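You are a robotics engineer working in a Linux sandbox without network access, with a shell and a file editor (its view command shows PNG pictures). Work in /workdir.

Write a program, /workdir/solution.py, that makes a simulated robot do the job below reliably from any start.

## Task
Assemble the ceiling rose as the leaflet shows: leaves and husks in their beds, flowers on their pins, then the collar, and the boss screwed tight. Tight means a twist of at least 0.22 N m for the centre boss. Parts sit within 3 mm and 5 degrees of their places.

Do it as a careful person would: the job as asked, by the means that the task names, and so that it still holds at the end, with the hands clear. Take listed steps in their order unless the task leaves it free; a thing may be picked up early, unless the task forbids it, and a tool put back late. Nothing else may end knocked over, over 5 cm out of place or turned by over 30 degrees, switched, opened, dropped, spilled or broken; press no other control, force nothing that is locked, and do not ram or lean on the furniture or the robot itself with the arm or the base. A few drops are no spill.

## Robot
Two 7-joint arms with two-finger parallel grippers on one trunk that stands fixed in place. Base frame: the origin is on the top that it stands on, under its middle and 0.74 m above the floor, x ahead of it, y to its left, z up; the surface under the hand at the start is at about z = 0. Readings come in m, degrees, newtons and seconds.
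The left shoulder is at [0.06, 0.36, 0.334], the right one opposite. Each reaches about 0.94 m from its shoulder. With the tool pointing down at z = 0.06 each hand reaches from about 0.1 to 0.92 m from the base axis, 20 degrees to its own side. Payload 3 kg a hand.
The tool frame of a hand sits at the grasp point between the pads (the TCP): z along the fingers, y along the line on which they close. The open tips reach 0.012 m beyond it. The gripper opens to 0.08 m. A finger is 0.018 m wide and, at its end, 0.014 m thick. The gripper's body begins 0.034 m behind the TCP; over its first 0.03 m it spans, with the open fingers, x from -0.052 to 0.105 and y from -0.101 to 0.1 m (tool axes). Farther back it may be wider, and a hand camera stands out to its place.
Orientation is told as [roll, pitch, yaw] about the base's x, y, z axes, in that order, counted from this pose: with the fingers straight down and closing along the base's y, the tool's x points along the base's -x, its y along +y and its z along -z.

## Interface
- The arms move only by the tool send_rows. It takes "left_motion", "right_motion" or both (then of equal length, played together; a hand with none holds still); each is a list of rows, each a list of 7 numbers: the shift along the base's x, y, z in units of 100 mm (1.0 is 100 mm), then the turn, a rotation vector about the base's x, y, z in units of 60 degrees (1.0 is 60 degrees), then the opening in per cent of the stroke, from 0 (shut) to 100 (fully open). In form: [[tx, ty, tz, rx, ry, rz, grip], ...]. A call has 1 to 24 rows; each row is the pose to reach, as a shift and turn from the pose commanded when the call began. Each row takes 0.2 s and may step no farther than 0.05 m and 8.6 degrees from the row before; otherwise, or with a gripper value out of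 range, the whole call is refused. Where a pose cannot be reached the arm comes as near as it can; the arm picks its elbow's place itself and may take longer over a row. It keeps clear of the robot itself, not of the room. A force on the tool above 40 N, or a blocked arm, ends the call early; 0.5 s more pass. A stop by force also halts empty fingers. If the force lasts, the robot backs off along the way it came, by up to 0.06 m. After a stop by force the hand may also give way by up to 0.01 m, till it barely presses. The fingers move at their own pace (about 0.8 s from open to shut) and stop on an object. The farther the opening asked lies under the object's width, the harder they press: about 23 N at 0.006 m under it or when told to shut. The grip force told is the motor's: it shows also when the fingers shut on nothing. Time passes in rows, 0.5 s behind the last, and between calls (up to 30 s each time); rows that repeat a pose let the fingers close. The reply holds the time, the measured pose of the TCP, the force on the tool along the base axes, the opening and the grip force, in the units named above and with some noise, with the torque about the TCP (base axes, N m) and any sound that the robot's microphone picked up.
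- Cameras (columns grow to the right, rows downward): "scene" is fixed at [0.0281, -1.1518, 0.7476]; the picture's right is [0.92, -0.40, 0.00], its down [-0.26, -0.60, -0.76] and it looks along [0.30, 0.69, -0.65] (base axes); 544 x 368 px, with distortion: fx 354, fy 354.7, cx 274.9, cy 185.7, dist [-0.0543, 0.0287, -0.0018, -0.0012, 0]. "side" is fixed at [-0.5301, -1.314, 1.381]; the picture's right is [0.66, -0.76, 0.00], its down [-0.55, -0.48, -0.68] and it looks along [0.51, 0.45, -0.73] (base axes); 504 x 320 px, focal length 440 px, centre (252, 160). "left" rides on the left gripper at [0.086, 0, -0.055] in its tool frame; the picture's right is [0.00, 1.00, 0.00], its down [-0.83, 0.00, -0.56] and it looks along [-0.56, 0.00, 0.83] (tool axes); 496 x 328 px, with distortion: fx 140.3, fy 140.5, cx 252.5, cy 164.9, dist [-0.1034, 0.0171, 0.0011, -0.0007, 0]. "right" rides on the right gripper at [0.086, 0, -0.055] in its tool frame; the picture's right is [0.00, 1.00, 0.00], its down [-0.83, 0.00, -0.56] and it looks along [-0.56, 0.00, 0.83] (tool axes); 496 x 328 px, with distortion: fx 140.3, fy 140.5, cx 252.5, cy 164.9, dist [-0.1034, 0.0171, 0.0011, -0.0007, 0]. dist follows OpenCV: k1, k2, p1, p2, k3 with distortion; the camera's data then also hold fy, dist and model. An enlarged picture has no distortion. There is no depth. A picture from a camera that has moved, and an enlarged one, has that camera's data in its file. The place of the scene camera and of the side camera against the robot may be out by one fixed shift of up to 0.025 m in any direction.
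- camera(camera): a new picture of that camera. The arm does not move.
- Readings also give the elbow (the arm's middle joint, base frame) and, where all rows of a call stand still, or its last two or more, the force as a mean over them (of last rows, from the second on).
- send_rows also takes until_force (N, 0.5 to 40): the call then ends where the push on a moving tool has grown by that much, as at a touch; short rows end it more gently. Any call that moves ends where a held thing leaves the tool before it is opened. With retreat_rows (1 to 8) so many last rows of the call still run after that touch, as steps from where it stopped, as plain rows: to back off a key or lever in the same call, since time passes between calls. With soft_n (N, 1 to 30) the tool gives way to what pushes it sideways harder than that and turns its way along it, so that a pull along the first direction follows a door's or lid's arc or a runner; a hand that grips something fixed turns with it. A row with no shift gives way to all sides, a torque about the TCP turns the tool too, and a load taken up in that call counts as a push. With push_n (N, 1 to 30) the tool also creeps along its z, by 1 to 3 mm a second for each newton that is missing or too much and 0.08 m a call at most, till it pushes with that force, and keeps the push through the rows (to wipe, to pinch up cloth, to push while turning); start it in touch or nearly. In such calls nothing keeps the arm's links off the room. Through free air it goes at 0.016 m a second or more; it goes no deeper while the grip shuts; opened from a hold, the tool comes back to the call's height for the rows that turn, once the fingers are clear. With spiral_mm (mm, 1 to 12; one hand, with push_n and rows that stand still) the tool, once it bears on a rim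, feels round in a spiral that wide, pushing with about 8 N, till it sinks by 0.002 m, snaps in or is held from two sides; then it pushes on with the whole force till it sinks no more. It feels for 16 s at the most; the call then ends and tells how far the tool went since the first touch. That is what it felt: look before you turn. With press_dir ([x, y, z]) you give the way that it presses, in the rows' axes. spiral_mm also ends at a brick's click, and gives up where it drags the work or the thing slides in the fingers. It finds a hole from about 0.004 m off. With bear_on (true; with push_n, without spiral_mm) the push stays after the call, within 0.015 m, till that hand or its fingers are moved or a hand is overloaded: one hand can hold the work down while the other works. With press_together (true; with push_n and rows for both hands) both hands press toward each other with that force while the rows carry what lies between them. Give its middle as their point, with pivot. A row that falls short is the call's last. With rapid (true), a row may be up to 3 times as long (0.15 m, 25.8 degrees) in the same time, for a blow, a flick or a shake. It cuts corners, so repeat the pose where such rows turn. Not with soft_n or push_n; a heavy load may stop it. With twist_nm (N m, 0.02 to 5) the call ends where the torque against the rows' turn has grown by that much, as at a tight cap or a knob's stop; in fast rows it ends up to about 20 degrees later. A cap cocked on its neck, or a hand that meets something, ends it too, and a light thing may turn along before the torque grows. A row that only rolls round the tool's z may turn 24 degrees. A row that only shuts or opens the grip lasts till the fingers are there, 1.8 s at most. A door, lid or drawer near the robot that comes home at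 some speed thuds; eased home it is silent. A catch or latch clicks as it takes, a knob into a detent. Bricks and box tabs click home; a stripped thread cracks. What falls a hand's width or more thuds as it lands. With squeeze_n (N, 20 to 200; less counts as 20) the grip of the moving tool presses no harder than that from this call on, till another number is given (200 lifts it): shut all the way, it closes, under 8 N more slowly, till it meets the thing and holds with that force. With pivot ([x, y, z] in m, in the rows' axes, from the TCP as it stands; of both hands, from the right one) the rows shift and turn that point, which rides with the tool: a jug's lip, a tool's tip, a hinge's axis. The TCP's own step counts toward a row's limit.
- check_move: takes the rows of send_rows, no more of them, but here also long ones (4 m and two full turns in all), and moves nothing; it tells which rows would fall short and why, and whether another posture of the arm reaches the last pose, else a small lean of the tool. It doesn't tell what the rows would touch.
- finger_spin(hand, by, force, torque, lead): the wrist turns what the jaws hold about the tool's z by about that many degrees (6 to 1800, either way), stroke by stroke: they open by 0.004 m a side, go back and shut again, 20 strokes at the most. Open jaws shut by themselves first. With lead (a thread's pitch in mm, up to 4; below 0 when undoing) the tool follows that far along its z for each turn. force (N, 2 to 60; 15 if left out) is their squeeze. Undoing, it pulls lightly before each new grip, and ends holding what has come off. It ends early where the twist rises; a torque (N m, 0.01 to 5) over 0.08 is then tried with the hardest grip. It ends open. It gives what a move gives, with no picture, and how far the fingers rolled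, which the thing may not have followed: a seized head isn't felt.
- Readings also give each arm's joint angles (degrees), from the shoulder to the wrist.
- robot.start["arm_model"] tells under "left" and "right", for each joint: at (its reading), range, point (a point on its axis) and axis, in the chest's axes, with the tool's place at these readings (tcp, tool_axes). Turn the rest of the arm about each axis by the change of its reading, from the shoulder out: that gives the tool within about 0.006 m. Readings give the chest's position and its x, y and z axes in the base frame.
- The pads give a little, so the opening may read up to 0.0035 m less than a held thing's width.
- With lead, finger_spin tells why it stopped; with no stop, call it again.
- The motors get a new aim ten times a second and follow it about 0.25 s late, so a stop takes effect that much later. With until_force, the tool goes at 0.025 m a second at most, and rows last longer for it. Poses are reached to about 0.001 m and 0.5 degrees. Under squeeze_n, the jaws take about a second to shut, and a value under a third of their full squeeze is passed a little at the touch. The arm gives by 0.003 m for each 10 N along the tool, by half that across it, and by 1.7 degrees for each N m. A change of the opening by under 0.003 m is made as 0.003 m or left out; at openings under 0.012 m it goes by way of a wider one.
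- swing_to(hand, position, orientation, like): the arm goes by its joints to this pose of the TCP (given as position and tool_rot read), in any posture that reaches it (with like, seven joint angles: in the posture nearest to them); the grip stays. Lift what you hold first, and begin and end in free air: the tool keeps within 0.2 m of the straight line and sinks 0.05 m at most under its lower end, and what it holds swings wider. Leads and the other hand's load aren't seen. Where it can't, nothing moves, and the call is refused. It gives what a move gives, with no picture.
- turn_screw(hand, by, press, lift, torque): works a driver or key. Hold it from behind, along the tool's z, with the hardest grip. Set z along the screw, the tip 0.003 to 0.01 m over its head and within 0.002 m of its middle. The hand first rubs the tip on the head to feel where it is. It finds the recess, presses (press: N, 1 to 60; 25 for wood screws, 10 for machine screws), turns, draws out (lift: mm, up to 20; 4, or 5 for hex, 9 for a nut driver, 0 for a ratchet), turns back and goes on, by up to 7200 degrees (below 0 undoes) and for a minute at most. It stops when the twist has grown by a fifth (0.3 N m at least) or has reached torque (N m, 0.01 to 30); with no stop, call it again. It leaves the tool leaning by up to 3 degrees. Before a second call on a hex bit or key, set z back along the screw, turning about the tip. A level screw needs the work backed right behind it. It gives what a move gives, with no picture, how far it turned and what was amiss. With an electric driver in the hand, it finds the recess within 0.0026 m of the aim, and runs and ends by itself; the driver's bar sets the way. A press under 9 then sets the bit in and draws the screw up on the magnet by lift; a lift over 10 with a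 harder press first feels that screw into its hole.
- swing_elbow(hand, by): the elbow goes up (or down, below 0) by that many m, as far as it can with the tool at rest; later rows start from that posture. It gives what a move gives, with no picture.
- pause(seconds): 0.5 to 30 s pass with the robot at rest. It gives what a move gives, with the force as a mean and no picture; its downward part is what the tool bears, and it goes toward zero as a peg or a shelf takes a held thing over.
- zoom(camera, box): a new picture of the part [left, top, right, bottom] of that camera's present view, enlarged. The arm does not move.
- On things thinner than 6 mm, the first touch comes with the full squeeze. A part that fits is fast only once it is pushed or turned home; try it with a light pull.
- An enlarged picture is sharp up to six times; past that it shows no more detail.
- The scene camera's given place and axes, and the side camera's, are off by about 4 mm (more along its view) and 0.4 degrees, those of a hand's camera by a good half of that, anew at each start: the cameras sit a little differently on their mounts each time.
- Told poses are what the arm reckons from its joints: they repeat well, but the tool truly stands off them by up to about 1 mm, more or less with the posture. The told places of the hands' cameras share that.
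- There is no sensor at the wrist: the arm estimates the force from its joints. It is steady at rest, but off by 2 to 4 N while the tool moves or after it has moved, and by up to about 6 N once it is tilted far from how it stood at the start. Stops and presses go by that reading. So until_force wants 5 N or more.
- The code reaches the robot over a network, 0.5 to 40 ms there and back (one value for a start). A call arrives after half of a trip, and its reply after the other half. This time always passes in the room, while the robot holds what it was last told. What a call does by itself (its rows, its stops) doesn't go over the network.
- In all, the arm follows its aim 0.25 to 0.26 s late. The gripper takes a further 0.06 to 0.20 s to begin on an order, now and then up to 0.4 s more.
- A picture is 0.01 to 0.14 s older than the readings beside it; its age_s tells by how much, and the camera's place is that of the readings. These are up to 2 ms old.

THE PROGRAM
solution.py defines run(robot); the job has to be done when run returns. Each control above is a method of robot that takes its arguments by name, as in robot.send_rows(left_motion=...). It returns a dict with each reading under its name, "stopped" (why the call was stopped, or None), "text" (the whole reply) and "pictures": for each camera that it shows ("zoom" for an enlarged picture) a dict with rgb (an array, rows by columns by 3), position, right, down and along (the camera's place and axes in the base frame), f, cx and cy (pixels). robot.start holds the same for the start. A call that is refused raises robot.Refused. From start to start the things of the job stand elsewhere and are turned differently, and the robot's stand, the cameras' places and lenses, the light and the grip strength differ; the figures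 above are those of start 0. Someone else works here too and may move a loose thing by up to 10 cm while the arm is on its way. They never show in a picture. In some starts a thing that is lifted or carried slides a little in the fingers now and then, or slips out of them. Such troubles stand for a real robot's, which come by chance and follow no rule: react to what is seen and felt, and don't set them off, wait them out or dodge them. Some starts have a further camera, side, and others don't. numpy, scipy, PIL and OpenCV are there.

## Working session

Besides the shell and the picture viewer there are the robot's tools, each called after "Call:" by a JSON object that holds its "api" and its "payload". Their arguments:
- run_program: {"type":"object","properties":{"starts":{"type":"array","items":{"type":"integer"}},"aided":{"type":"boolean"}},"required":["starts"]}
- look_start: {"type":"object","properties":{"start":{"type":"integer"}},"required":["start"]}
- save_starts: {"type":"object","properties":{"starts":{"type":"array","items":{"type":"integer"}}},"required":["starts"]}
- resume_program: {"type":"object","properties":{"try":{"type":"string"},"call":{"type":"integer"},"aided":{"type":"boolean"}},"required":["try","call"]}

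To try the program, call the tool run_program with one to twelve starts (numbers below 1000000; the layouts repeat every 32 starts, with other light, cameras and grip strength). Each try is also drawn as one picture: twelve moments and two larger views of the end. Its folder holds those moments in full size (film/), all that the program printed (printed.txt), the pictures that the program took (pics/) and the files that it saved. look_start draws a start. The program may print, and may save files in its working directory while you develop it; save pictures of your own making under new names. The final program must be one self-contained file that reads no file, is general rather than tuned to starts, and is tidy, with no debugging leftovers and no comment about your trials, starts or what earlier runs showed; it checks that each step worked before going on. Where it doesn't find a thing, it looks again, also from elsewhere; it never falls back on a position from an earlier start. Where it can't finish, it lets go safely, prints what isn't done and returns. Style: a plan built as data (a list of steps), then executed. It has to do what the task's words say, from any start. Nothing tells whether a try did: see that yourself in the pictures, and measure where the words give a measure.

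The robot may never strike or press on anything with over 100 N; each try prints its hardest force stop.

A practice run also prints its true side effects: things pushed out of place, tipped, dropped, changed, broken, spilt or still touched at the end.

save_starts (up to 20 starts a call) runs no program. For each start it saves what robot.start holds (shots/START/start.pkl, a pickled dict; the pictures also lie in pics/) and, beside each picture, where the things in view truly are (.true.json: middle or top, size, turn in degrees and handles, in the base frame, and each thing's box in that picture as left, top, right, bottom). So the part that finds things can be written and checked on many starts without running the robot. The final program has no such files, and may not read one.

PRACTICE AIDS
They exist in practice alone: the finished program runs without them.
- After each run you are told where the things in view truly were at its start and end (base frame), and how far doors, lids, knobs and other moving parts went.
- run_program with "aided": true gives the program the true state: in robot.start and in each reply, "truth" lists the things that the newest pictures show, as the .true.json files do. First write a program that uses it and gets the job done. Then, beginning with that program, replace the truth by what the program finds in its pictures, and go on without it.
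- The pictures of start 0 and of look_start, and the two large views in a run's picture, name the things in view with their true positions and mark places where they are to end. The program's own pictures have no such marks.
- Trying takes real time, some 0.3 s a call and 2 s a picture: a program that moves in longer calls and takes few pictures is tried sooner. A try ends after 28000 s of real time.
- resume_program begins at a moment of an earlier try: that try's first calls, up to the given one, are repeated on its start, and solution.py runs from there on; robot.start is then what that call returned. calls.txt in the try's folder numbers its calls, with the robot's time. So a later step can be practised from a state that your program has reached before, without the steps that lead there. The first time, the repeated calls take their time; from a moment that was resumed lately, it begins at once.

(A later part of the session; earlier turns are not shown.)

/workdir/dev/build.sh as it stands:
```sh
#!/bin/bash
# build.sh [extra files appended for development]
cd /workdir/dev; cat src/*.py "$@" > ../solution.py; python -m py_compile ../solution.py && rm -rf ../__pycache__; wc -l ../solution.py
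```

```bash
cd /workdir/dev; cat src/55_scene.py src/60_arm.py
```

```text
# ----------------------------------------------------------------- the scene

def alike(pose, kind):
    """All poses in which a part looks the same as in the given one."""
    return [spun(pose, turn * 360 / kind.repeats) for turn in range(kind.repeats)]


def nearest(poses, pose):
    """The one of some poses that is turned most like the given one."""
    return min(poses, key=lambda other: length(step_between(pose, other)[3:]))


@dataclass(eq=False)
class Part:
    kind: Kind
    pose: np.ndarray

    def bulk(self):
        return [carry(self.pose, points) for points in self.kind.bulk]

    def middle(self):
        return carry(self.pose, (0, 0, self.kind.waist * MM))

    def askew(self):
        """Whether it lies otherwise than upright on the table."""
        return tilt(self.pose) > 1 or self.pose[2, 3] > MM

    def upright(self):
        """The part as it would stand on the table below."""
        turn = Rotation.align_vectors([(0, 0, 1)], [self.pose[:3, 2]])[0].as_matrix()
        return Part(self.kind, frame(self.middle() * (1, 1, 0), turn @ self.pose[:3, :3]))

    def grounded(self):
        """The part set exactly on the table, and upright, as far as it nearly lies so."""
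        heights = carry(self.pose, self.kind.surface)[..., 2]
        if heights.min() > 5 * MM:
            return self
        level = np.ptp(heights[1]) < 7 * MM and tilt(self.pose) < 90
        return self.upright() if level else Part(self.kind, raised(self.pose, -heights.min()))

    def skin(self):
        """Balls along the part's foot."""
        points = carry(self.pose, self.kind.surface[1, ::3])
        return np.c_[points, np.full(len(points), 3 * MM)]


@dataclass(eq=False)
class Place:
    """Where a part belongs on the plate."""
    kind: Kind
    offset: np.ndarray


# What the robot keeps its hands away from: the arms' feet and the pole between them.
ROBOT_STAND = [Solid(points) for points in (
    *[drum(90, 150) + SHOULDER[side] * (1, 1, 0) for side in SIDES],
    *[block((-190, -30), (-105, 105), (0, 120)) + SHOULDER[side] * (1, 1, 0) for side in SIDES],
    *[block((-190, 15), (-105, 105), (0, 25)) + SHOULDER[side] * (1, 1, 0) for side in SIDES],
    np.concatenate([block((-60, 0), (-25, 25), (110,)), block((-200, -100), (-25, 25), (900,))]),
    drum(56, 70), block((-70, 80), (-29, 29), (55, 118)))]
TABLE = block((-1500, 1500), (-1500, 1500), (-500, 0))
# From the plate: what else stands on the bench, low at first and then taller.
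NEIGHBOURS = [block((-500, 500), (550, 1500), (0, 40)), block((-500, 500), (630, 1500), (0, 300))]
UNSEEN_BACKDROP = [block((450, 1500), (-1500, 1500), (0, 280)), block((690, 1500), (-1500, 1500), (0, 1500))]


@dataclass
class Scene:
    """What is known of the table."""
    plate: np.ndarray = None
    leaflet: np.ndarray = None
    loose: list = field(default_factory=list)     # parts that wait
    filled: list = field(default_factory=list)    # places that hold their part

    def parts(self):
        return self.loose + [self.due(place) for place in self.filled]

    def add(self, part):
        """Take a loose part into the list, instead of any that was thought to lie there."""
        self.loose = [other for other in self.loose if length(other.middle() - part.middle()) > 12 * MM] + [part]
        return part

    def forget(self, part):
        self.loose = [other for other in self.loose if other is not part]

    def in_work_area(self, spot):
        beside_robot = spot[0] > 0 and clearance(np.array([[*spot, 0]]), ROBOT_STAND) > 0
        return beside_robot and -0.65 < spot[1] - self.plate[1, 3] < 0.58

    def fittings(self):
        """Clouds of points, in the plate's frame, for all that stands up from it."""
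        return PLATE_HUB + [carry(place.offset, points) for place in self.filled for points in place.kind.bulk]

    def due(self, place):
        """The part as it should lie in a place."""
        return Part(place.kind, self.plate @ place.offset)

    def goals(self, place):
        return alike(self.plate @ place.offset, place.kind)

    def misfit(self, part, place):
        """The step from its place to a part."""
        return step_between(nearest(self.goals(place), part.pose), part.pose)

    def sits_right(self, part, place):
        if part.kind is not place.kind:
            return False
        misfit = self.misfit(part, place)
        foot = carry(nudged(np.eye(4), misfit), part.kind.surface[1])
        return (length(misfit[:2]) < 2.5 and foot[:, 2].max() < 3 * MM and tilt(part.pose) < 15
                and (abs(misfit[5]) < 4 or place.kind is BOSS))

    def holds_its_part(self, place):
        """Whether a place is filled. A loose part that has been seen to sit right in it fills it from now on."""
        part = next((part for part in self.loose if self.sits_right(part, place)), None)
        if part and place not in self.filled:
            self.forget(part)
            self.filled.append(place)
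        return place in self.filled

    def solids(self, without=None):
        clouds = [TABLE] + [points for part in self.loose if part is not without for points in part.bulk()]
        clouds += UNSEEN_BACKDROP if self.leaflet is None else [carry(self.leaflet, points) for points in BACKDROP]
        if self.plate is not None:
            clouds += [carry(self.plate, points) for points in [PLATE_DISC] + PLATE_TRIM + self.fittings()]
            clouds += [points + self.plate[:3, 3] for points in NEIGHBOURS]
        return [Solid(points) for points in clouds]


# ------------------------------------------------------------------ the arms

PARKED = np.array([10, -55, 0, 100, 0, 110, -45])
TOUCH = 8       # N
TIGHT = 0.35    # N m: what the boss needs, with a margin for the error of the reading


def ball_gap(balls, others):
    gaps = length(balls[..., :, None, :3] - others[..., None, :, :3]) - balls[..., 3:] - others[..., None, :, 3]
    return gaps.min(axis=(-1, -2))


class Arm:
    """One arm with its hand and its camera."""

    def __init__(self, robot, side, readings):
        self.robot, self.side, self.readings = robot, side, readings
        self.other = SIDES[1 - SIDES.index(side)]
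        self.opening = FULL_OPENING
        self.mount = np.zeros(6)    # the camera's true pose, as a step from the told one
        self.cast = 0               # the tint that the camera gives to wood
        self.load = None            # the part in the hand, with its pose in the tool's frame
        self.hover = None           # the pose from which the hand has gone down among the things

    def read(self, name):
        return np.array(self.readings[f"{self.side}_{name}"], float)

    @property
    def pose(self):
        turn = Rotation.from_euler("xyz", self.read("tool_rot"), degrees=True)
        return frame(self.read("position"), turn.as_matrix() @ POINTING_DOWN)

    def call(self, control, **arguments):
        reply = getattr(self.robot, control)(**arguments)
        self.readings.update(reply)
        if "left the tool" in str(reply["stopped"]):
            self.readings.update(self.robot.send_rows(**self.rows([])))
        if self.load and self.read("finger_gap") < 6 * MM:
            part, self.load = self.held(), None
            raise Lost(part, "has slipped out of the fingers")
        return reply

    def held(self):
        """The load where it is now."""
        return Part(self.load.kind, self.pose @ self.load.pose)

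    def rows(self, way, stride=0.025):
        start = self.pose
        poses = [start]
        for pose in way:
            step = step_between(poses[-1], pose)
            count = int(max(length(step[:3]) * MM / stride, length(step[3:]) / 8)) + 1
            poses += between(poses[-1], pose, np.arange(1, count + 1) / count)
        if len(poses) > 24 and stride < 0.04:
            return self.rows(way, stride * 1.2)
        rows = [np.r_[(pose[:3, 3] - start[:3, 3]) * 10,
                      Rotation.from_matrix(pose[:3, :3] @ start[:3, :3].T).as_rotvec(degrees=True) / 60,
                      100 * self.opening / FULL_OPENING].tolist() for pose in poses[1:] + poses[-1:]]
        return {f"{self.side}_motion": rows}

    def can_glide(self, *way):
        return "short" not in self.robot.check_move(**self.rows(way))["text"]

    def glide(self, *way, stride=0.025, **options):
        """Move straight through some poses; tell whether the hand has gone all the way."""
        reply = self.call("send_rows", **self.rows(way, stride), **options)
        return reply["stopped"] is None and all(length((pose - self.pose)[:3, 3]) < 5 * MM for pose in way[-1:])

    def set_fingers(self, opening):
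        self.opening = min(opening, FULL_OPENING)
        self.glide()

    def spin(self, degrees):
        """Turn the boss between the fingers. Gives its way along the thread (mm) and what stopped it."""
        reply = self.call("finger_spin", hand=self.side, by=degrees, force=20, torque=TIGHT,
                          lead=float(np.copysign(THREAD_PITCH, degrees)))
        return float(reply["fingers rolled"]) / 360 * THREAD_PITCH, reply["stopped"] or ""

    def swing(self, joints):
        pose = link_poses(self.side, joints)[6]
        angles = Rotation.from_matrix(pose[:3, :3] @ POINTING_DOWN).as_euler("xyz", degrees=True)
        try:
            reply = self.call("swing_to", hand=self.side, position=pose[:3, 3].tolist(),
                              orientation=angles.tolist(), like=np.asarray(joints, float).tolist())
        except self.robot.Refused:
            return False
        if reply["stopped"]:
            raise Setback(f"the {self.side} arm was stopped on its way: {reply['stopped']}")
        return True

    def lead(self, joints):
        """Go to a posture in short stages, where one long swing is refused."""
        start = self.read("joint angles")
        path = np.linspace(start, joints, int(abs(joints - start).max() / 4) + 2)[1:]
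        for stage in np.array_split(path, len(path) // 6 + 1):
            way = link_poses(self.side, stage)[6]
            if not (self.swing(stage[-1]) or self.can_glide(*way) and self.glide(*way)):
                return False
        return True

    def room(self, joints, solids, other_joints=PARKED):
        """The gaps that postures leave between the arm and the scene, and to the rest of the robot."""
        poses = link_poses(self.side, joints)
        links = arm_balls(poses, range(2, 7))
        outer = np.concatenate([links, carry_balls(poses[6], HAND_BALLS)], axis=-2)
        column = arm_balls(poses, range(2))[..., :9, :]
        other = link_poses(self.other, other_joints)
        other = np.concatenate([arm_balls(other), carry_balls(other[6], np.r_[HAND_BALLS[:16], [(0, 0, 0, 0.05)]])])
        return clearance(links + (0, 0, 0, 0.01), solids), np.min([
            clearance(outer, ROBOT_STAND), ball_gap(outer[..., 11:36, :], column) - 0.012,
            ball_gap(outer[..., :36, :], other) - 0.045], axis=0)

    def way_is_free(self, goal, solids, wary):
        """Whether the straight way of the joints to a posture keeps clear of everything.

        Where an end of the way is tight, a wary way has to gain room from there on.
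        """
        start = self.read("joint angles")
        span = abs(goal - start).max()
        path = np.linspace(start, goal, int(span / 2.5) + 3)
        tools = link_poses(self.side, path)[6]
        gaps = [*self.room(path, solids, self.readings[f"{self.other}_joint angles"]),
                clearance(carry_balls(tools, hand_balls(self.read("finger_gap"))), solids + ROBOT_STAND)]
        if self.load:
            gaps.append(clearance(carry_balls(tools, self.load.skin()), solids + ROBOT_STAND))
        gaps = np.min(gaps, axis=0)
        gain = np.linspace(0, span, len(path)) * 0.6 * MM * wary
        return np.all(gaps > np.minimum(np.minimum(gaps[0] + gain, gaps[-1] + gain[::-1]), AMPLE) - 4 * MM)

    def way_out(self, joints):
        """Postures that lead from a given one up into free air."""
        pose = link_poses(self.side, joints)[6]
        outward = (pose[:3, 3] - SHOULDER[self.side]) * (1, 1, 0)
        stops = [joints]
        for height in (0.04, 0.1, 0.2):
            shift = unit(outward) * np.clip(0.42 - length(outward), -height, height) + (0, 0, height)
            higher, reached = follow(self.side, stops[-1:], frame(shift) @ pose)
            if reached[0] and joint_room(higher[0]) > 1:
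                stops.append(higher[0])
        bearing = np.clip(heading(outward) * JOINT_SIGN[self.side][0], -70, 50)
        return stops + [np.array([bearing, -25, 0, 128, 0, 77, joints[6]])]

    def travel(self, goal, solids):
        """Go to a posture, as directly as is safe."""
        hover, self.hover = self.hover, None
        if hover is not None and hover[2, 3] > self.pose[2, 3] + 0.01:
            self.glide(raised(self.pose, (hover[2, 3] - self.pose[2, 3]) / 3), hover, stride=0.012)
        stops = self.way_out(goal) + self.way_out(self.read("joint angles"))[:0:-1]
        while stops and abs(goal - self.read("joint angles")).max() > 2:
            for move, wary, index in product((self.swing, self.lead), (True, False), range(len(stops))):
                if self.way_is_free(stops[index], solids, wary) and move(stops[index]):
                    stops = stops[:index]
                    break
            else:
                raise Setback(f"the {self.side} arm finds no free way")

    def picture(self, points):
        """An enlarged picture that just holds some points, as far as the camera sees them."""
        lens = self.robot.start["pictures"][self.side]
        seen = carry(inverse(nudged(self.pose @ CAMERA, self.mount)), points)
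        flat = np.clip(seen[:, :2] / np.maximum(seen[:, 2:], 0.01), (-1.6, -1.2), (1.6, 0.75))
        k1, k2 = lens.get("dist", (0, 0))[:2]
        square = (flat ** 2).sum(axis=1, keepdims=True)
        pixels = flat * (1 + k1 * square + k2 * square ** 2) * lens["f"] + (lens["cx"], lens["cy"])
        whole = np.array(lens["rgb"].shape[1::-1], float)
        size = whole * np.clip((np.ptp(pixels, axis=0) / whole).max(), 1 / 6, 0.9)
        corner = np.clip((pixels.min(axis=0) + pixels.max(axis=0) - size) / 2, 0, whole - size)
        reply = self.robot.zoom(camera=self.side, box=np.r_[corner, corner + size].tolist())
        view = View(reply["pictures"]["zoom"], self.mount, self.cast)
        finger = FINGER + (0, self.read("finger_gap") / 2, 0)
        view.hidden = view.cover(carry(self.pose, points) for points in (finger, finger * (1, -1, 1), PALM))
        return view
```

```bash
cd /workdir/dev; cat src/70_plan.py
```

```text
# ------------------------------------------------------- choosing how to grasp

PITCHES = (0, 10, -10, 20, -20, 30, -30, 42, 52, 60)    # leans of the hand that raise its camera
HOVER = 0.105
EASY = 14    # the cost up to which a move is made without a search for a better one


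@dataclass
class Grasp:
    pose: np.ndarray       # of the tool, in the frame of the held part
    width: float
    cost: float
    onset: np.ndarray      # of the tool, in the part's frame before the fingers close
    span: float            # the least opening there


@dataclass
class Reach:
    """How an arm comes down to a pose of its tool."""
    way: list             # poses, from the hover down
    opening: float
    joints: np.ndarray    # at the hover
    cost: float


@dataclass
class Move:
    arm: Arm
    part: Part
    grasp: Grasp
    goal: np.ndarray
    pick: Reach
    cost: float


def hand_pose(turn, pitch, tips, setback=0):
    """The tool's pose with its pads over the origin and their lowest corners at some height (mm)."""
    axes = rot(2, turn) @ rot(1, pitch) @ POINTING_DOWN
    pad = rot(2, turn) @ (setback, 0, tips + 9 * abs(axes[2]).sum())
    return frame((pad - 2.5 * axes[:, 2]) * MM, axes)


def neat_grasps(kind):
    """Grasps that take a part as it lies."""
    for (x, turn, setback, width, tips, cost), pitch in product(kind.grips, PITCHES):
        pose = frame((x * MM, 0, 0)) @ hand_pose(turn, pitch, tips, setback * np.sign(pitch))
        yield Grasp(pose, width * MM, cost + abs(pitch) / 12, pose, width * MM)


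def rough_grasps(part, grasps):
    """Variants of some grasps for tight corners, in which the closing fingers shift and turn the part."""
    turns = range(-45, 46, 15) if part.kind.repeats == 1 or part.askew() else (-10, 0, 10)
    corners = part.kind.corners + (0, 0, part.kind.waist * MM)
    for grasp, shift, turn in product(grasps, range(-24, 25, 6), turns):
        axes = Rotation.from_rotvec(turn * part.pose[2, :3], degrees=True).as_matrix() @ grasp.onset[:3, :3]
        onset = frame(grasp.onset[:3, 3] + shift * MM * axes[:, 1], axes)
        seen = carry(inverse(onset), corners)
        span = 2 * abs(seen[length(seen[:, ::2]) < 0.04, 1]).max()
        if span < FULL_OPENING - 6 * MM:
            yield replace(grasp, cost=grasp.cost + abs(shift) / 6 + abs(turn) / 10, onset=onset, span=span)


def releases(load):
    """Poses of the tool that leave its load on the table at the origin, with their costs, the best first.

    It costs a little if the part has to drop or tip, and much if it may not come to rest upright.
    """
    kind, hand = load.kind, hand_balls(0.06)
    axes = np.array([load.pose[:3, :3].T] + [rot(0, roll) @ rot(1, pitch) @ POINTING_DOWN
                                             for roll in (0, 35, -35) for pitch in range(-60, 101, 10)])
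    ups = axes[:, 2] @ load.pose[:3, :3]
    places = (ups @ -kind.corners.T).max(axis=1)[:, None] * (0, 0, 1) - axes @ load.middle()
    drops = np.maximum(2.5 * MM - places[:, 2] - (axes[:, 2] @ hand[:, :3].T - hand[:, 3]).min(axis=1), 0)
    rests = kind.settled(unit(ups[:, None] + 0.25 * np.r_[np.eye(3), -np.eye(3)]))
    costs = drops / (3 * MM) + 4 * np.arccos(np.clip(ups[:, 2], -1, 1)) + 20 * (1 - rests[..., 2].mean(axis=1))
    costs[1:] += 1
    return [(costs[index], raised(frame(places[index], axes[index]), drops[index])) for index in np.argsort(costs)]


def askew_grasps(part):
    """Grasps of a part in any attitude. The closing fingers take up a little of its slope."""
    kind, grasps = part.kind, []
    for (x, way, width), sign in product(kind.spans, (1, -1)):
        across = sign * part.pose[:3, :3] @ way
        slope = np.degrees(np.arcsin(np.clip(across[2], -1, 1)))
        lean = slope - np.clip(slope, -15, 15)
        hold = inverse(part.pose) @ frame(carry(part.pose, (x * MM, 0, kind.waist * MM)), rot(2, heading(across) - 90))
        for pitch, tips in product(PITCHES, (-9, -5, -2, 1)) if abs(slope) < 48 else ():
            pose, onset = [hold @ frame(axes=rot(0, roll)) @ hand_pose(0, pitch, tips) for roll in (slope, lean)]
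            cost = abs(pitch) / 20 + abs(slope) / 8 + (tips + 9) / 3 + 3 * way[2]
            grasps.append(Grasp(pose, width * MM, cost, onset, (width + abs(slope - lean) / 5) * MM))
    own = [Solid(points) for points in kind.bulk]
    return [grasp for grasp in grasps if clearance(carry_balls(grasp.pose, hand_balls(grasp.width + 8 * MM)), own) > 0]


def way_down(arm, pose, kind):
    """The poses by which a tool comes down. The first is the hover, in easy reach of the arm."""
    outward = (pose[:3, 3] - SHOULDER[arm.side]) * (1, 1, 0)
    wrist = length(outward) - 0.25 * pose[:3, 2] @ unit(outward)
    ease = np.clip(np.clip(wrist, 0.3, 0.78) - wrist, -0.035, 0.035)
    hover = frame(pose[:3, 2] * (-0.06, -0.06, 0) + ease * unit(outward)) @ raised(pose, HOVER)
    return [hover, raised(pose, kind.entry * MM), pose]


class Planner:
    """Finds ways to handle one part in the scene as it stands."""

    def __init__(self, scene, part, mishaps):
        self.kind, self.solids, self.mishaps = part.kind, scene.solids(without=part), mishaps
        self.plate, self.known = scene.plate, {}

    def finger_room(self, arm, pose, width):
        """The best opening around a part, and the gap that the hand then leaves."""
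        way = way_down(arm, pose, self.kind)
        poses = np.array(between(*way[:2], (0, 0.5)) + between(*way[1:], (0, 0.5, 1)))
        openings = np.minimum(width + np.array([6, 12, 20]) * MM, FULL_OPENING)
        fingers = np.array([carry_balls(poses, finger_balls(opening)) for opening in openings])
        gaps = np.minimum(clearance(fingers, self.solids), clearance(fingers, ROBOT_STAND) + 4 * MM)
        gaps = np.minimum.accumulate(gaps.min(axis=1))
        best = np.argmax(np.minimum(gaps, 3 * MM) + 0.03 * openings)
        return openings[best], min(4 * gaps[best], clearance(carry_balls(poses, HAND_BALLS), self.solids).min())

    def reach(self, arm, pose, width):
        key = (arm.side, width, *np.round(pose[:3].ravel() + 1e-5, 3))
            self.known[key] = self.work_out(arm, pose, width)

    def work_out(self, arm, pose, width):
        joints = postures(arm.side, pose)
        if not len(joints):
            return None
        opening, gap = self.finger_room(arm, pose, width)
        if gap < 2 * MM:
            return None
        joints = joints[np.argsort(strain(joints))[:36:3]]
        way = way_down(arm, pose, self.kind)
        path, reached = [], True
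        for stop in way[::-1]:
            joints, arrived = follow(arm.side, joints, stop)
            reached &= arrived & (joint_room(joints) > 1)
            path.append(joints)
        gaps, own_gaps = np.min(arm.room(np.array(path), self.solids), axis=1)
        gaps = np.minimum(gaps, gap)
        costs = (strain(np.array(path)).max(axis=0) + 10 * MM / np.maximum(gaps, MM)
                 + np.maximum(18 - own_gaps / MM, 0) / 2)
        costs[~reached | (gaps < MM) | (own_gaps < 0)] = np.inf
        for side, other in self.mishaps:
            costs += (side == arm.side) * 12 / (1 + (length(step_between(pose, other)) / 15) ** 2)
        best = costs.argmin()
        return Reach(way, opening, joints[best], costs[best]) if np.isfinite(costs[best]) else None

    def move(self, arms, part, goals, grasps=None):
        """The best way for one arm to take a part and set it down in one of some poses."""
        best = None
        for grasp, arm in product(self.roomy(part, neat_grasps(self.kind)) if grasps is None else grasps, arms):
            if best and best.cost < grasp.cost + 5:
                break
            pick = self.reach(arm, part.pose @ grasp.onset, grasp.span)
            for goal in goals if pick else ():
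                put = self.reach(arm, goal @ grasp.pose, grasp.width)
                if put:
                    cost = grasp.cost + pick.cost + put.cost + abs(put.joints - pick.joints).max() / 200
                    if not best or cost < best.cost:
                        best = Move(arm, part, grasp, goal, pick, cost)
        return best

    def roomy(self, part, grasps):
        """Those grasps of a part that leave room for the hand, the handiest first."""
        grasps = iter(sorted(grasps, key=lambda grasp: grasp.cost))
        while batch := list(islice(grasps, 500)):
            hands = [carry_balls(part.pose @ grasp.onset, hand_balls(grasp.span + 6 * MM)) for grasp in batch]
            gaps = np.minimum(clearance(np.array(hands), self.solids), clearance(np.array(hands), ROBOT_STAND) + 4 * MM)
            yield from (grasp for grasp, gap in zip(batch, gaps) if gap > 0)

    def reachable(self, arms, part, grasps):
        """Those grasps of a part that an arm can come down to, the handiest first."""
        return (grasp for grasp in self.roomy(part, grasps)
                if any(self.reach(arm, part.pose @ grasp.onset, grasp.span) for arm in arms))

    def best_reach(self, arm, poses, width):
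        reaches = [self.reach(arm, pose, width) for pose in poses]
        return min(filter(None, reaches), key=lambda reach: reach.cost, default=None)

    def screw_reach(self, arms, boss):
        """The arm to turn the boss with, and its reach. The hand leans a little only where it has to."""
        for lean in (0, 2, -2, 4, -4, 6, -6):
            grips = alike(boss.pose, BOSS) @ hand_pose(0, lean, 9)
            found = [(arm, reach) for arm in arms if (reach := self.best_reach(arm, grips, 37 * MM))]
            if found:
                return min(found, key=lambda entry: entry[1].cost)
        raise Setback("no hand reaches the boss from above")

    def free_spots(self):
        """Poses on the table with room all round, the handiest first."""
        spots = block(range(200, 601, 40), range(-560, 481, 40), (0,)) + (0, self.plate[1, 3], 0)
        radius = length(self.kind.surface[..., :2]).max() + 0.025
        balls = np.c_[spots + (0, 0, 0.02), np.full(len(spots), radius)]
        gaps = clearance(balls[:, None], self.solids[1:] + ROBOT_STAND)
        costs = length(spots - (0.4, 0.4 * self.plate[1, 3], 0)) - 5 * gaps
        return [[frame(spots[index], rot(2, turn)) for turn in range(0, 360, 30)]
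                for index in np.argsort(costs) if gaps[index] > 0][:12:3]

    def relay(self, arms, part, goals, grasps):
        """A move to a spot on the table from which the part can be brought to one of the goals."""
        grasps = list(islice(self.reachable(arms, part, grasps), 20))
        found = []
        for poses in self.free_spots():
            while poses and not (found and found[-1].cost < EASY):
                move = self.move(arms, part, poses, grasps)
                if not move:
                    break
                onward = self.move(arms, Part(self.kind, move.goal), goals)
                if onward:
                    move.cost = max(move.cost, onward.cost)
                    found.append(move)
                poses = [pose for pose in poses if pose is not move.goal]
            if found:
                return min(found, key=lambda move: move.cost)
        return None

    def way_aside(self, arms, arm, load, width, goals=()):
        """How an arm sets a load down on the table, if possible upright and within reach of the goals."""
        for cost, release in releases(load)[:12]:
            fallback = None
            for poses in self.free_spots():
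                reaches = [self.reach(arm, pose @ release, width) for pose in poses]
                for reach in sorted(filter(None, reaches), key=lambda reach: reach.cost):
                    reach = replace(reach, cost=reach.cost + cost)
                    if not goals or self.move(arms, Part(self.kind, reach.way[-1] @ load.pose).upright(), goals):
                        return reach
                    fallback = fallback or reach
            if fallback:
                return fallback
        return None

    def rescue(self, arms, part):
        """The best move that takes up a part which lies askew and turns it toward upright."""
        grasps = [replace(grasp, cost=grasp.cost + releases(Part(self.kind, inverse(grasp.pose)))[0][0])
                  for grasp in askew_grasps(part)]
        grasps = chain(self.reachable(arms, part, grasps), self.reachable(arms, part, rough_grasps(part, grasps)))
        found = []
        for grasp, arm in product(islice(grasps, 6), arms):
            pick = self.reach(arm, part.pose @ grasp.onset, grasp.span)
            put = pick and self.way_aside(arms, arm, Part(self.kind, inverse(grasp.pose)), grasp.width)
            if put:
                goal = put.way[-1] @ inverse(grasp.pose)
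                found.append(Move(arm, part, grasp, goal, pick, grasp.cost + pick.cost + put.cost))
        return min(found, key=lambda move: move.cost, default=None)


# Where a camera looks at the plate from: bearing, distance, height, and the hand's turn from the bearing.
CAMERA_STATIONS = [(270, 0.1, 0.22, 180), (315, 0.17, 0.26, 270), (0, 0.08, 0.42, 180), (45, 0.17, 0.26, 90),
                   (90, 0.1, 0.22, 180), (90, 0.17, 0.26, 270), (270, 0.17, 0.26, 90), (180, 0.1, 0.22, 180),
                   (45, 0.11, 0.25, 180), (135, 0.12, 0.36, 180), (315, 0.11, 0.25, 180), (90, 0.2, 0.3, 90)]


def viewpoint(arm, eye, target, turns, solids):
    """The posture that puts an arm's camera at eye with a free sight of target, or None."""
    aim = Rotation.align_vectors([unit(np.subtract(target, eye))], [(0, 0, -1)])[0].as_matrix()
    found = []
    for turn in turns:
        axes = aim @ rot(2, turn) @ rot(1, 20) @ POINTING_DOWN
        pose = frame(eye - axes @ CAMERA[:3, 3], axes)
        if clearance(carry_balls(pose, hand_balls(FULL_OPENING)), solids + ROBOT_STAND) >= AMPLE:
            found += list(postures(arm.side, pose))
    found = np.array(sorted(found, key=strain)[:60:3]).reshape(-1, 7)
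    found = found[np.min(arm.room(found, solids), axis=0) > 0.02] if len(found) else found
    return found[0] if len(found) and strain(found[0]) < 7 else None
```

```bash
cd /workdir/dev; cat src/80_job.py
```

```text
# ------------------------------------------------------------------- the work

class Job:
    """The steps of the job. Each checks its own result and raises Setback if that is wrong."""

    def __init__(self, robot):
        readings = dict(robot.start)
        self.robot = robot
        self.arms = [Arm(robot, side, readings) for side in SIDES]
        self.scene = Scene()
        self.mishaps = []    # arms and tool poses that have gone wrong
        self.trail = None    # where a part last went astray
        self.unfound = []    # the kinds that the last search left lacking
        self.searches = 0

    # Moving

    def holder(self):
        return next((arm for arm in self.arms if arm.load), None)

    def go(self, arm, joints):
        solids = self.scene.solids()
        for other in self.arms:
            if other is not arm and abs(other.read("joint angles") - PARKED).max() > 10:
                other.travel(PARKED, solids)
        arm.travel(joints, solids)

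    def hover(self, arm, reach):
        try:
            self.go(arm, reach.joints)
        except Setback:
            self.mishaps.append((arm.side, reach.way[-1]))
            raise
        arm.opening = 0 if arm.load else FULL_OPENING
        arm.glide(reach.way[0])

    def lower(self, arm, pose, kind):
        """Come down to a pose from its hover, ever slower. Tells whether nothing was in the way."""
        hover, entry, _ = way_down(arm, pose, kind)
        if not arm.can_glide(hover, entry, pose):
            self.mishaps.append((arm.side, pose))
            raise Setback(f"the {arm.side} arm does not reach down there")
        arm.hover = hover
        return (arm.glide(hover, *between(hover, entry, [0.6]), stride=0.012)
                and arm.glide(entry, stride=0.005, until_force=TOUCH)
                and arm.glide(pose, stride=0.0025, until_force=TOUCH))

    def rise(self, arm, kind):
        arm.glide(*way_down(arm, arm.pose, kind)[1::-1], stride=0.012)

    # Looking

    def look_from(self, eye, target, points, turns=(0, 180), arms=None):
        """A view of some points from the given eye, or None if no camera gets there."""
        solids = self.scene.solids()
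        for arm in arms or sorted(self.arms, key=lambda arm: length(SHOULDER[arm.side] - target)):
            joints = viewpoint(arm, np.array(eye), target, turns, solids)
            if joints is not None:
                try:
                    self.go(arm, joints)
                except Setback:
                    continue
                arm.set_fingers(0 if arm.load else FULL_OPENING)
                return arm.picture(points)
        return None

    def views_of(self, spot, radius, slant):
        """Views of all within a radius (mm) of a spot, from one side after another."""
        for height, bearing in product((0.14, 0.26), (180, 60, 300, 120, 240, 0)):
            eye = spot + rot(2, bearing + 25 * self.searches) @ (slant, 0, 1) * (height + radius * MM)
            view = self.look_from(eye, spot, ring(radius, 0) + spot, range(0, 360, 45))
            if view:
                yield view.without([carry(self.scene.leaflet, BACKDROP[0])])

    def overviews(self):
        """Wide views of where a part went astray and then of the whole table, each time from other places."""
        shift = rot(2, 130 * self.searches) @ (0.05 * bool(self.searches), 0, 0)
        self.searches += 1
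        middle = self.scene.plate[:3, 3] + shift
        spots = [] if self.trail is None else [self.trail * (1, 1, 0) + shift, self.trail * (1, 1, 0) - 2 * shift]
        spots += [middle + (x, y, 0) for row, y in enumerate((-0.45, -0.15, 0.15, 0.45))
                  for x in (-0.15, 0.18)[::(-1) ** row]]
        for spot in spots:
            eye = (np.clip(spot[0], middle[0] - 0.05, middle[0] + 0.1), spot[1], 0.5)
            view = self.look_from(eye, spot, block((-240, 240), (-250, 250), (0,)) + spot)
            if view:
                yield view

    def note_parts(self, view):
        """Bring the list of the parts that lie upright on the table up to date with a view."""
        scene = self.scene
        askew = [points for part in scene.loose if part.askew() for points in part.bulk()]
        for part in find_parts(view.without([carry(scene.plate, PLATE_DISC), carry(scene.leaflet, BACKDROP[0])] + askew)):
            if scene.in_work_area(part.middle()):
                scene.add(part)

    def note_part(self, arm, part):
        """An upright part as the hand that hovers over it sees it."""
        view = arm.picture(carry(part.pose, ring(100, 0)))
        self.scene.forget(part)
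        self.note_parts(view)
        found = find_again(view, part)
        if not found:
            raise Lost(part, "is not where it was")
        return self.scene.add(found)

    def note_plate(self, view):
        plate = find_plate(view, self.scene.plate, 3, 0, self.scene.fittings())
        if plate is None:
            self.locate_plate()
            raise Setback("the plate is not where it was")
        self.scene.plate = plate

    def note_load(self, arm):
        """Measure how the part lies in the hand. Tells whether that worked."""
        view = arm.picture(carry(arm.held().pose, np.concatenate(arm.load.kind.bulk) * 1.2))
        pose = find_in_hand(view, arm.pose, arm.load, arm.read("finger_gap"))
        if pose is not None:
            arm.load.pose = pose
        return pose is not None

    # Taking stock

    def lift_hands(self):
        for arm in self.arms:
            if not arm.glide(raised(arm.pose, max(0.4 - arm.pose[2, 3], 0))):
                raise Setback(f"the {arm.side} hand does not rise")

    def locate_plate(self):
        for y in (-0.15, 0.25, -0.5):
            view = self.look_from((0.33, y, 0.5), (0.33, y, 0), block((100, 560), (-520, 520), (0,)) + (0, y, 0))
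            middle = spot_plate(view) if view else None
            if middle is None:
                continue
            view = self.look_from(middle + (0, -np.copysign(0.15, middle[1]), 0.36), middle,
                                  ring(170, FLOOR) + middle, turns=range(0, 360, 90))
            axes = np.eye(3) if self.scene.plate is None else self.scene.plate[:3, :3]
            plate = find_plate(view, frame(middle, axes), 15, 30, self.scene.fittings()) if view else None
            if plate is not None:
                middle = plate[:3, 3] - view.pose[:3, 2] * plate[2, 3] / view.pose[2, 2]
                self.scene.plate = frame(middle, rot(2, heading(plate[:, 0])))
                return
        raise Setback("the backplate is not to be seen")

    def locate_leaflet(self):
        middle = self.scene.plate[:3, 3]
        for y in (0, 0.1, -0.1):
            view = self.look_from(middle + (0.1, y, 0.48), middle + (0.2, 0, 0),
                                  block((100, 350), (-300, 300), (0, 100)) + middle)
            self.scene.leaflet = find_leaflet(view, self.scene.plate) if view else None
            if self.scene.leaflet is not None:
                return
        raise Setback("the leaflet is not to be seen")

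    def check_camera(self, side):
        """Find how a hand's camera sits on its mount and sees colours, from views of the plate from several sides."""
        arm, plate = self.arms[SIDES.index(side)], self.scene.plate
        views = []
        for bearing, distance, height, turn in CAMERA_STATIONS:
            eye = plate[:3, 3] + rot(2, bearing) @ (distance, 0, height)
            target = plate[:3, 3] if turn == 180 else eye * (1, 1, 0)
            view = self.look_from(eye, target, carry(plate, ring(145, FLOOR)), [bearing + turn], [arm])
            if view:
                views.append(view)
            if len(views) == 6:
                break
        arm.mount, self.scene.plate = true_mount(views, plate)
        arm.cast = np.median([np.median(view.tint[view.without([carry(plate, PLATE_DISC)]).hidden == 0])
                              for view in views])

    def survey(self):
        for view in self.overviews():
            self.note_parts(view)
        self.unfound = []

    def lacking(self):
        """The kinds of which not all parts are accounted for."""
        known = [part.kind for part in self.scene.parts() + [arm.load for arm in self.arms if arm.load]]
        return [kind for kind in KINDS if known.count(kind) < kind.count]

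    def examine(self, spot, kinds):
        """Look at a spot from three sides, and note a part of some kinds that lies there in any attitude."""
        views = list(islice(self.views_of(spot, 85, 0.5), 3))
        finds = [find_stray(views, kind, spot, self.scene.parts()) for kind in kinds if len(views) > 1]
        part, merit = max(finds, key=lambda find: find[1], default=(None, 0))
        if merit > 0.4:
            self.scene.add(part)

    def seek(self):
        """Examine all plaster that no known part accounts for, till no part is lacking."""
        scene, tried = self.scene, []
        trail = scene.plate[:3, 3] if self.trail is None else self.trail
        for view in self.overviews():
            known = [carry(scene.leaflet, BACKDROP[0])] + [points for part in scene.parts() for points in part.bulk()]
            patches_seen = [(np.r_[border.mean(axis=0), 0.02], any(kind.pink == pink for kind in self.lacking()))
                            for border, pink in plaster_patches(view.without(known), 0.02)]
            for spot, _ in sorted(patches_seen, key=lambda patch: length(patch[0] - trail) - 0.2 * patch[1]):
                if self.lacking() and scene.in_work_area(spot) and all(length(spot - other) > 0.025 for other in tried):
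                    tried.append(spot)
                    self.examine(spot, self.lacking())
            self.note_parts(view)
            if not self.lacking():
                break
        self.trail, self.unfound = None, self.lacking()

    # Handling the parts

    def choose(self, place):
        """The next thing to do toward filling a place: a move there, or to a better spot on the table."""
        scene, goals = self.scene, self.scene.goals(place)
        for part in filter(Part.askew, scene.loose):
            move = Planner(scene, part, self.mishaps).rescue(self.arms, part)
            if move:
                return move
        parts = sorted((part for part in scene.loose if part.kind is place.kind and not part.askew()),
                       key=lambda part: apart(part.pose, goals[0]))
        planners, found = [(part, Planner(scene, part, self.mishaps)) for part in parts], []
        for part, planner in planners:
            found += filter(None, [planner.move(self.arms, part, goals)])
            if found and found[-1].cost < EASY:
                return found[-1]
        best = min(found, key=lambda move: move.cost, default=None)
        for rough, (part, planner) in product((False, True), planners):
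            grasps = neat_grasps(part.kind)
            relay = planner.relay(self.arms, part, goals, rough_grasps(part, grasps) if rough else grasps)
            if relay and not (best and best.cost < relay.cost + 4):
                best = relay
            if best and best.cost < EASY + 6:
                break
        if not best:
            scene.loose = [part for part in scene.loose if part.kind is not place.kind]
            self.survey()
            raise Setback(f"no {place.kind.name} was to be had")
        return best

    def pick(self, move):
        arm, grasp, kind = move.arm, move.grasp, move.part.kind
        self.hover(arm, move.pick)
        part = move.part if move.part.askew() else self.note_part(arm, move.part)
        pose = nearest([pose @ grasp.onset for pose in alike(part.pose, kind)], arm.pose)
        opening, gap = Planner(self.scene, part, self.mishaps).finger_room(arm, pose, grasp.span)
        if gap < MM or length(step_between(arm.pose, pose)[3:]) > 16:
            raise Setback(f"a {kind.name} has to be taken another way")
        arm.set_fingers(opening)
        down = self.lower(arm, pose, kind) or arm.pose[2, 3] < pose[2, 3] + 4 * MM and arm.glide(raised(arm.pose, MM))
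        self.scene.forget(part)
        if down:
            arm.set_fingers(0)
            if -6 * MM < arm.read("finger_gap") - grasp.width < 2.5 * MM:
                miss = step_between(pose, arm.pose) * (1, 0, 1, 0, 1, 0)
                arm.load = Part(kind, inverse(nudged(grasp.pose, miss)))
                self.rise(arm, kind)
                return
        arm.set_fingers(opening)
        self.rise(arm, kind)
        self.mishaps.append((arm.side, pose))
        raise Lost(part, "has escaped the fingers")

    def let_go(self, arm, opening):
        """Release the load and rise from it. Gives the part as it was let go."""
        part, arm.load = arm.held(), None
        arm.set_fingers(min(opening, arm.read("finger_gap") + 9 * MM))
        self.rise(arm, part.kind)
        arm.set_fingers(FULL_OPENING)
        self.trail = part.middle()
        return part

    def set_aside(self, arm, goals=()):
        """Put the load on a free spot of the table, if possible one from which it can reach a goal."""
        self.note_load(arm)
        planner = Planner(self.scene, arm.load, self.mishaps)
        reach = planner.way_aside(self.arms, arm, arm.load, arm.read("finger_gap") + MM, goals)
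        if not reach:
            raise Setback(f"there is no room to put a {arm.load.kind.name} down")
        self.hover(arm, reach)
        self.lower(arm, reach.way[-1], arm.load.kind)
        part = self.let_go(arm, reach.opening).grounded()
        if part.askew():
            self.examine(part.upright().middle(), [part.kind])
        else:
            self.scene.add(part)

    def insert(self, arm, place):
        """Lower the load from the hover into its place. Tells whether it has gone in."""
        scene, kind = self.scene, place.kind
        pose = raised(nearest(scene.goals(place), arm.held().pose), -0.3 * MM) @ inverse(arm.load.pose)
        if Planner(scene, arm.load, self.mishaps).finger_room(arm, pose, arm.read("finger_gap"))[1] < 0:
            return False
        self.lower(arm, pose, kind)
        if kind.repeats > 1 and 4 < scene.misfit(arm.held(), place)[2] < kind.entry:
            arm.glide(push_n=TOUCH, spiral_mm=3, press_dir=[0, 0, -1])
        self.note_load(arm)
        misfit = scene.misfit(arm.held(), place)
        if misfit[2] > 3:
            self.rise(arm, kind)
            return False
        if abs(misfit[5]) > 1.2 and kind in (FLOWER, COLLAR):
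            arm.glide(spun(arm.held().pose, -misfit[5]) @ inverse(arm.load.pose), until_force=TOUCH)
        return True

    def seat(self, arm, place, most_cost):
        """Bring the load to its place and let go there; or keep it, if it does not go in as it is held."""
        for _ in range(3):
            goals, planner = self.scene.goals(place), Planner(self.scene, arm.load, self.mishaps)
            reach = planner.best_reach(arm, goals @ inverse(arm.load.pose), arm.read("finger_gap") + MM)
            if not reach or reach.cost > most_cost:
                return
            self.hover(arm, reach)
            self.note_plate(arm.picture(carry(goals[0], ring(85, 0))).without(arm.held().bulk()))
            if not self.note_load(arm):
                return
            if self.insert(arm, place):
                part = self.let_go(arm, reach.opening)
                view = arm.picture(carry(goals[0], ring(85, 0)))
                self.note_plate(view.without(part.bulk()))
                self.check_place(place, view)
                return
        self.mishaps.append((arm.side, reach.way[-1]))

    def check_place(self, place, view):
        """Count a place as filled if a view, or else a closer look, shows its part in it."""
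        scene, due = self.scene, self.scene.due(place)
        scene.filled = [other for other in scene.filled if other is not place]
        nearer = [points for other in scene.parts() for points in other.bulk()
                  if length(points.mean(axis=0) - view.pose[:3, 3]) < length(due.middle() - view.pose[:3, 3]) - 0.015]
        found = find_again(view.without(nearer), due)
        if found and scene.sits_right(found, place):
            scene.add(found)
        else:
            self.examine(due.middle(), [due.kind])
        if not scene.holds_its_part(place):
            raise Lost(due, "does not sit in its place")

    def fit_part(self, place):
        for _ in range(6):
            if not self.holder() and self.lacking() not in ([], self.unfound):
                self.seek()
            if self.scene.holds_its_part(place):
                return
            goals, direct, cost = self.scene.goals(place), True, EASY
            if not self.holder():
                move = self.choose(place)
                self.pick(move)
                direct, cost = apart(move.goal, goals[0]) < MM, max(move.cost, EASY)
            arm = self.holder()
            wanted = arm.load.kind is place.kind
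            if wanted and direct:
                self.seat(arm, place, cost + EASY)
            if arm.load:
                self.set_aside(arm, goals if wanted else ())
        raise Setback(f"the {place.kind.name} does not go into its place")

    def inspect(self, places):
        """Make sure that all of some places still hold their parts."""
        for place in places:
            self.fit_part(place)
        view = next(self.views_of(self.scene.plate[:3, 3], PLATE_RADIUS + 15, 0.15), None)
        if not view:
            raise Setback("no camera gets over the plate")
        self.note_plate(view)
        for place in places:
            self.check_place(place, view)

    def note_boss(self, arm, place):
        """Measure from the hover how far (mm) the boss still is from the collar."""
        view = arm.picture(carry(self.scene.due(place).pose, ring(85, 0)))
        for view in chain([view], islice(self.views_of(self.scene.due(place).middle(), 85, 0.6), 3)):
            self.note_plate(view)
            height = boss_height(view, self.scene.plate)
            if height:
                place.offset[2, 3] = height * MM
                return height - COLLAR_TOP
        self.check_place(place, view)
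        raise Setback("the boss's height is not to be seen")

    def run_down(self, arm, rest):
        """Turn the boss down by rest (mm), backing off where it binds too soon. Tells whether it is tight."""
        home = raised(arm.pose, -rest * MM)
        for _ in range(16):
            advance, stop = arm.spin(540)
            rest -= advance
            if "twist" in stop and rest > 3:
                rest -= arm.spin(-360)[0]
            elif stop or rest < -3:
                return "twist" in stop
            arm.glide(raised(spun(home, step_between(home, arm.pose)[5]), rest * MM), until_force=TOUCH)
        return False

    def screw_boss(self, place):
        """Run the boss down its thread and tighten it."""
        self.fit_part(place)
        scene, boss = self.scene, self.scene.due(place)
        others = [other for other in scene.filled if other is not place]
        arm, reach = Planner(replace(scene, filled=others), boss, self.mishaps).screw_reach(self.arms, boss)
        self.hover(arm, reach)
        rest = self.note_boss(arm, place)
        self.hover(arm, reach)
        grip = scene.due(place).pose @ inverse(boss.pose) @ reach.way[-1]
        arm.set_fingers(reach.opening)
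        tight = self.lower(arm, grip, BOSS) and self.run_down(arm, rest)
        arm.set_fingers(reach.opening)
        self.rise(arm, BOSS)
        arm.set_fingers(FULL_OPENING)
        if self.note_boss(arm, place) > 2.5 or not tight:
            self.mishaps.append((arm.side, grip))
            raise Setback("the boss is not tight on the collar")

    def put_down(self):
        if self.holder():
            self.set_aside(self.holder())

    def clear_hands(self):
        """Park the arms. A part that has found no better spot is set down on whatever lies below it."""
        arm = self.holder()
        if arm:
            arm.glide(raised(arm.pose, -arm.pose[2, 3]), until_force=TOUCH)
            self.let_go(arm, FULL_OPENING)
        self.go(self.arms[0], PARKED)
```

```bash
cd /workdir/dev; cat src/90_run.py; cat rec.py; cat smoke.py
```

```text
# ------------------------------------------------------------------- the plan

@dataclass
class Step:
    title: str
    action: object
    details: tuple = ()
    tries: int = 3


def make_plan():
    def place(kind, bearing, radius, height, turn):
        return Place(kind, frame(rot(2, bearing) @ (radius, 0, height) * MM, rot(2, turn)))

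    places = ([place(LEAF, sector, 82, SEAT, sector) for sector in SECTORS]
              + [place(HUSK, sector + 30, 79, SEAT, sector + 30) for sector in SECTORS]
              + [place(FLOWER, sector + 30, PIN_RADIUS, SEAT, 0) for sector in SECTORS])
    collar, boss = place(COLLAR, 0, 0, HUB_TOP + 0.5, 0), place(BOSS, 0, 0, THREAD_START, 0)
    return [Step("lift the hands", Job.lift_hands),
            Step("find the backplate", Job.locate_plate),
            Step("find the leaflet", Job.locate_leaflet),
            *[Step(f"check the {side} camera", Job.check_camera, (side,)) for side in SIDES],
            Step("measure the leaflet", Job.locate_leaflet),
            Step("find the parts", Job.survey),
            *[Step(f"fit {place.kind.name} {count % 6 + 1}", Job.fit_part, (place,), tries=12)
              for count, place in enumerate(places)],
            Step("check leaves, husks and flowers", Job.inspect, (places,), tries=12),
            Step("fit the collar", Job.fit_part, (collar,), tries=12),
            Step("set the boss on the stud", Job.fit_part, (boss,), tries=12),
            Step("screw the boss tight", Job.screw_boss, (boss,), tries=6),
            Step("check that husks and flowers have stayed put", Job.inspect, (places[6:],), tries=6),
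            Step("check the whole rose", Job.inspect, (places + [collar, boss],), tries=1)]


def carry_out(job, step):
    """Tells whether the step has worked within its tries."""
    for _ in range(step.tries):
        try:
            step.action(job, *step.details)
            return True
        except (Setback, job.robot.Refused) as setback:
            print(f"{step.title}: {setback}")
            if isinstance(setback, Lost):
                job.trail = setback.spot
    return False


def run(robot):
    job, plan = Job(robot), make_plan()
    while plan and carry_out(job, plan[0]):
        plan.pop(0)
    carry_out(job, Step("put down what is held", Job.put_down))
    last = Step("clear the hands", Job.clear_hands)
    if not carry_out(job, last):
        plan.append(last)
    print("Not done: " + "; ".join(step.title for step in plan) if plan else "The rose is assembled.")


# ---- development recorder
import pickle,sys,time,traceback
LOG=[];TR=[];_S={}
np.set_printoptions(suppress=True,precision=1,linewidth=200)
def tr(*a): TR.append(f"{_S['job'].arms[0].readings['time_s']:.0f}s #{_S.get('n',0)} "+' '.join(str(x) for x in a))
def _wrap(cls,name,after=None,before=None):
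    f=getattr(cls,name)
    def g(self,*a,**k):
        b=before(self,*a,**k) if before else None
        r=f(self,*a,**k)
        if after: after(self,r,b,*a,**k)
        return r
    setattr(cls,name,g)
def _state():
    sc=_S['job'].scene
    return dict(mounts={a.side:a.mount for a in _S['job'].arms},casts={a.side:a.cast for a in _S['job'].arms},plate=sc.plate,leaflet=sc.leaflet,loose=[(p.kind.name,p.pose) for p in sc.loose],filled=[(p.kind.name,p.offset) for p in sc.filled])
class _Rob:
    def __init__(s,r): s._r=r;s.start=r.start;s.Refused=r.Refused
    def __getattr__(s,n):
        def f(**k):
            _S['n']=_S.get('n',0)+1
            try: r=getattr(s._r,n)(**k)
            except s.Refused as e: tr('REFUSED',n,str(e)[:150],np.array(k.get('like',[])));raise
            if n=='zoom': _S['pic']=r['pictures']['zoom'];_S['truth']=r.get('truth')
            x=[l for l in r['text'].split('\n') if not l.startswith(('left_','right_','left joints','right joints','chest','time','every row','stops so far','stopped in'))]
            if n=='check_move' and 'short' in r['text']: tr('SHORT',r['text'][:400].replace('\n',' '),{a.side:(a.read('joint angles').tolist(),(a.pose[:3,3]/MM).round().tolist()) for a in _S['job'].arms if a.side+'_motion' in k})
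            elif n!='zoom' and (x or r.get('stopped')): tr(n,str(r.get('stopped'))[:95],x)
            return r
        return f
def _pic(arm,v,b,*a,**k):
    tag='<'.join([f.name for f in traceback.extract_stack()[-3::-1] if f.name!='g'][:4])
    LOG.append(dict(tag=tag,side=arm.side,pic=_S['pic'],mount=arm.mount,cast=arm.cast,hidden=np.packbits(v.hidden),tool=arm.pose,gap=float(arm.read('finger_gap')),load=arm.load and (arm.load.kind.name,arm.load.pose),points=a[0],truth=_S['truth'],n=_S['n'],q={s:arm.readings[s+'_joint angles'] for s in SIDES},**_state()))
_wrap(Arm,'picture',_pic)
_wrap(Job,'__init__',lambda s,*a:_S.update(job=s))
_wrap(Job,'check_camera',lambda s,r,b,side:tr('mount',side,s.arms[SIDES.index(side)].mount.round(2).tolist(),s.scene.plate[:2,3]/MM,round(heading(s.scene.plate[:,0]),2)))
_wrap(Job,'survey',lambda s,*a:tr('survey',[sum(p.kind is k for p in s.scene.loose) for k in KINDS]))
_wrap(Job,'choose',lambda s,m,*a:tr('==',m.part.kind.name,m.arm.side,m.part.pose[:2,3]/MM,'->',m.goal[:3,3]/MM,'pitch',round(np.degrees(np.arcsin(m.pick.way[-1][2,0]))),f'ASKEW {tilt(m.part.pose):.0f} w{m.grasp.width/MM:.0f}'*int(m.part.askew()),'ROUGH'*(m.grasp.onset is not m.grasp.pose),'cost',round(m.cost,1)))
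_wrap(Job,'note_load',lambda s,r,b,arm,*a,**k:tr(f' load p{len(LOG)-1}',r,step_between(np.eye(4),arm.load.pose@inverse(b)),'gap',arm.read('finger_gap')/MM),lambda s,arm,*a,**k:arm.load.pose)
_wrap(Job,'note_plate',lambda s,r,b,*a:tr(f' plate p{len(LOG)-1}',step_between(b,s.scene.plate)[[0,1,2,5]]),lambda s,*a:s.scene.plate)
_wrap(Job,'lower',lambda s,r,b,arm,pose,*a:tr(' lower',r,(arm.pose[:3,3]-pose[:3,3])/MM,'F',arm.read('force')-b),lambda s,arm,*a:arm.read('force'))
_wrap(Arm,'set_fingers',lambda s,r,b,o:o==0 and tr(' shut',s.read('finger_gap')/MM,s.read('gripper_force')))
_wrap(Scene,'sits_right',lambda s,r,b,p,pl:p.kind is pl.kind and apart(p.pose,s.due(pl).pose)<.02 and (not r or sys._getframe(2).f_code.co_name!='check_place') and tr(f' SEATED {pl.kind.name} p{len(LOG)-1}',s.misfit(p,pl),'' if r else 'WRONG'))
_wrap(Planner,'way_aside',lambda s,r,b,arms,arm,ld,*a:sys._getframe(2).f_code.co_name=='set_aside' and r and tr(' aside',r.way[-1][:3,3]/MM,'tool tilt',round(180-tilt(r.way[-1])),'part tilt',round(tilt(r.way[-1]@ld.pose)),'cost',round(r.cost,1)))
_fs=find_stray
def find_stray(V,k,spot,kn):
    p,m=_fs(V,k,spot,kn);tr(f' STRAY p{len(LOG)-1}',len(V),k.name,spot/MM,'->',p.middle()/MM,'tilt',round(tilt(p.pose)),'merit',round(m,2));return p,m
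_wrap(Job,'note_part',lambda s,r,b,arm,p:tr(f' part p{len(LOG)-1}',step_between(p.pose,r.pose)[[0,1,5]]))
_run=run;_print=print
def print(*a): tr('PRINT',*a);_print(*a)
def run(robot):
    try:
        _run(_Rob(robot))
        if 'extra' in globals(): extra(_S['job'])
    except Exception: tr('CRASH',traceback.format_exc());_print('CRASH',traceback.format_exc()[-150:])
    finally:
        tr('cpu',round(time.process_time()));pickle.dump(LOG,open('log.pkl','wb'));open('trace.txt','w').write('\n'.join(TR)+'\n')
# runs the built solution.py on the mock
import sys,os;sys.path.insert(0,'/workdir/dev');os.chdir('/tmp')
import mock,prod
exec(compile(open('/workdir/solution.py').read(),'solution.py','exec'),prod.__dict__)
import plantest,dv
for m in (mock,plantest,dv):
    for k in ('LEAF','HUSK','FLOWER','COLLAR','BOSS','KINDS','Part','Scene'): setattr(m,k,getattr(prod,k))
dv.KIND.update({k.name:k for k in prod.KINDS})
mock.trial('014_start15',1)
```

```bash
cd /workdir/dev; export OMP_NUM_THREADS=1; cp -r src /tmp/src_v22; ./build.sh rec.py && time python smoke.py 2>&1 | tail -20
```

```text
2031 ../solution.py
014_start15 1181s sim 623 calls 98s cpu 
  ~husk 90 [359. 137.  34.]
  fit husk 2: a husk has slipped out of the fingers
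  ~husk 166 [238. 222.  38.]
  fit husk 3: a husk has slipped out of the fingers
  ~husk 90 [440.  28.   8.]
  ~flower 90 [189. 135.  42.]
  fit flower 4: a flower has slipped out of the fingers
  ~flower 180 [190. 118.  35.]
  fit flower 4: a flower has slipped out of the fingers
  ~flower 90 [400. -12.  16.]
  ~flower 0 [ 110. -159.    8.]
  fit flower 5: a flower has slipped out of the fingers
  The rose is assembled.
real	1m38.287s
user	1m36.158s
sys	0m0.266s
```

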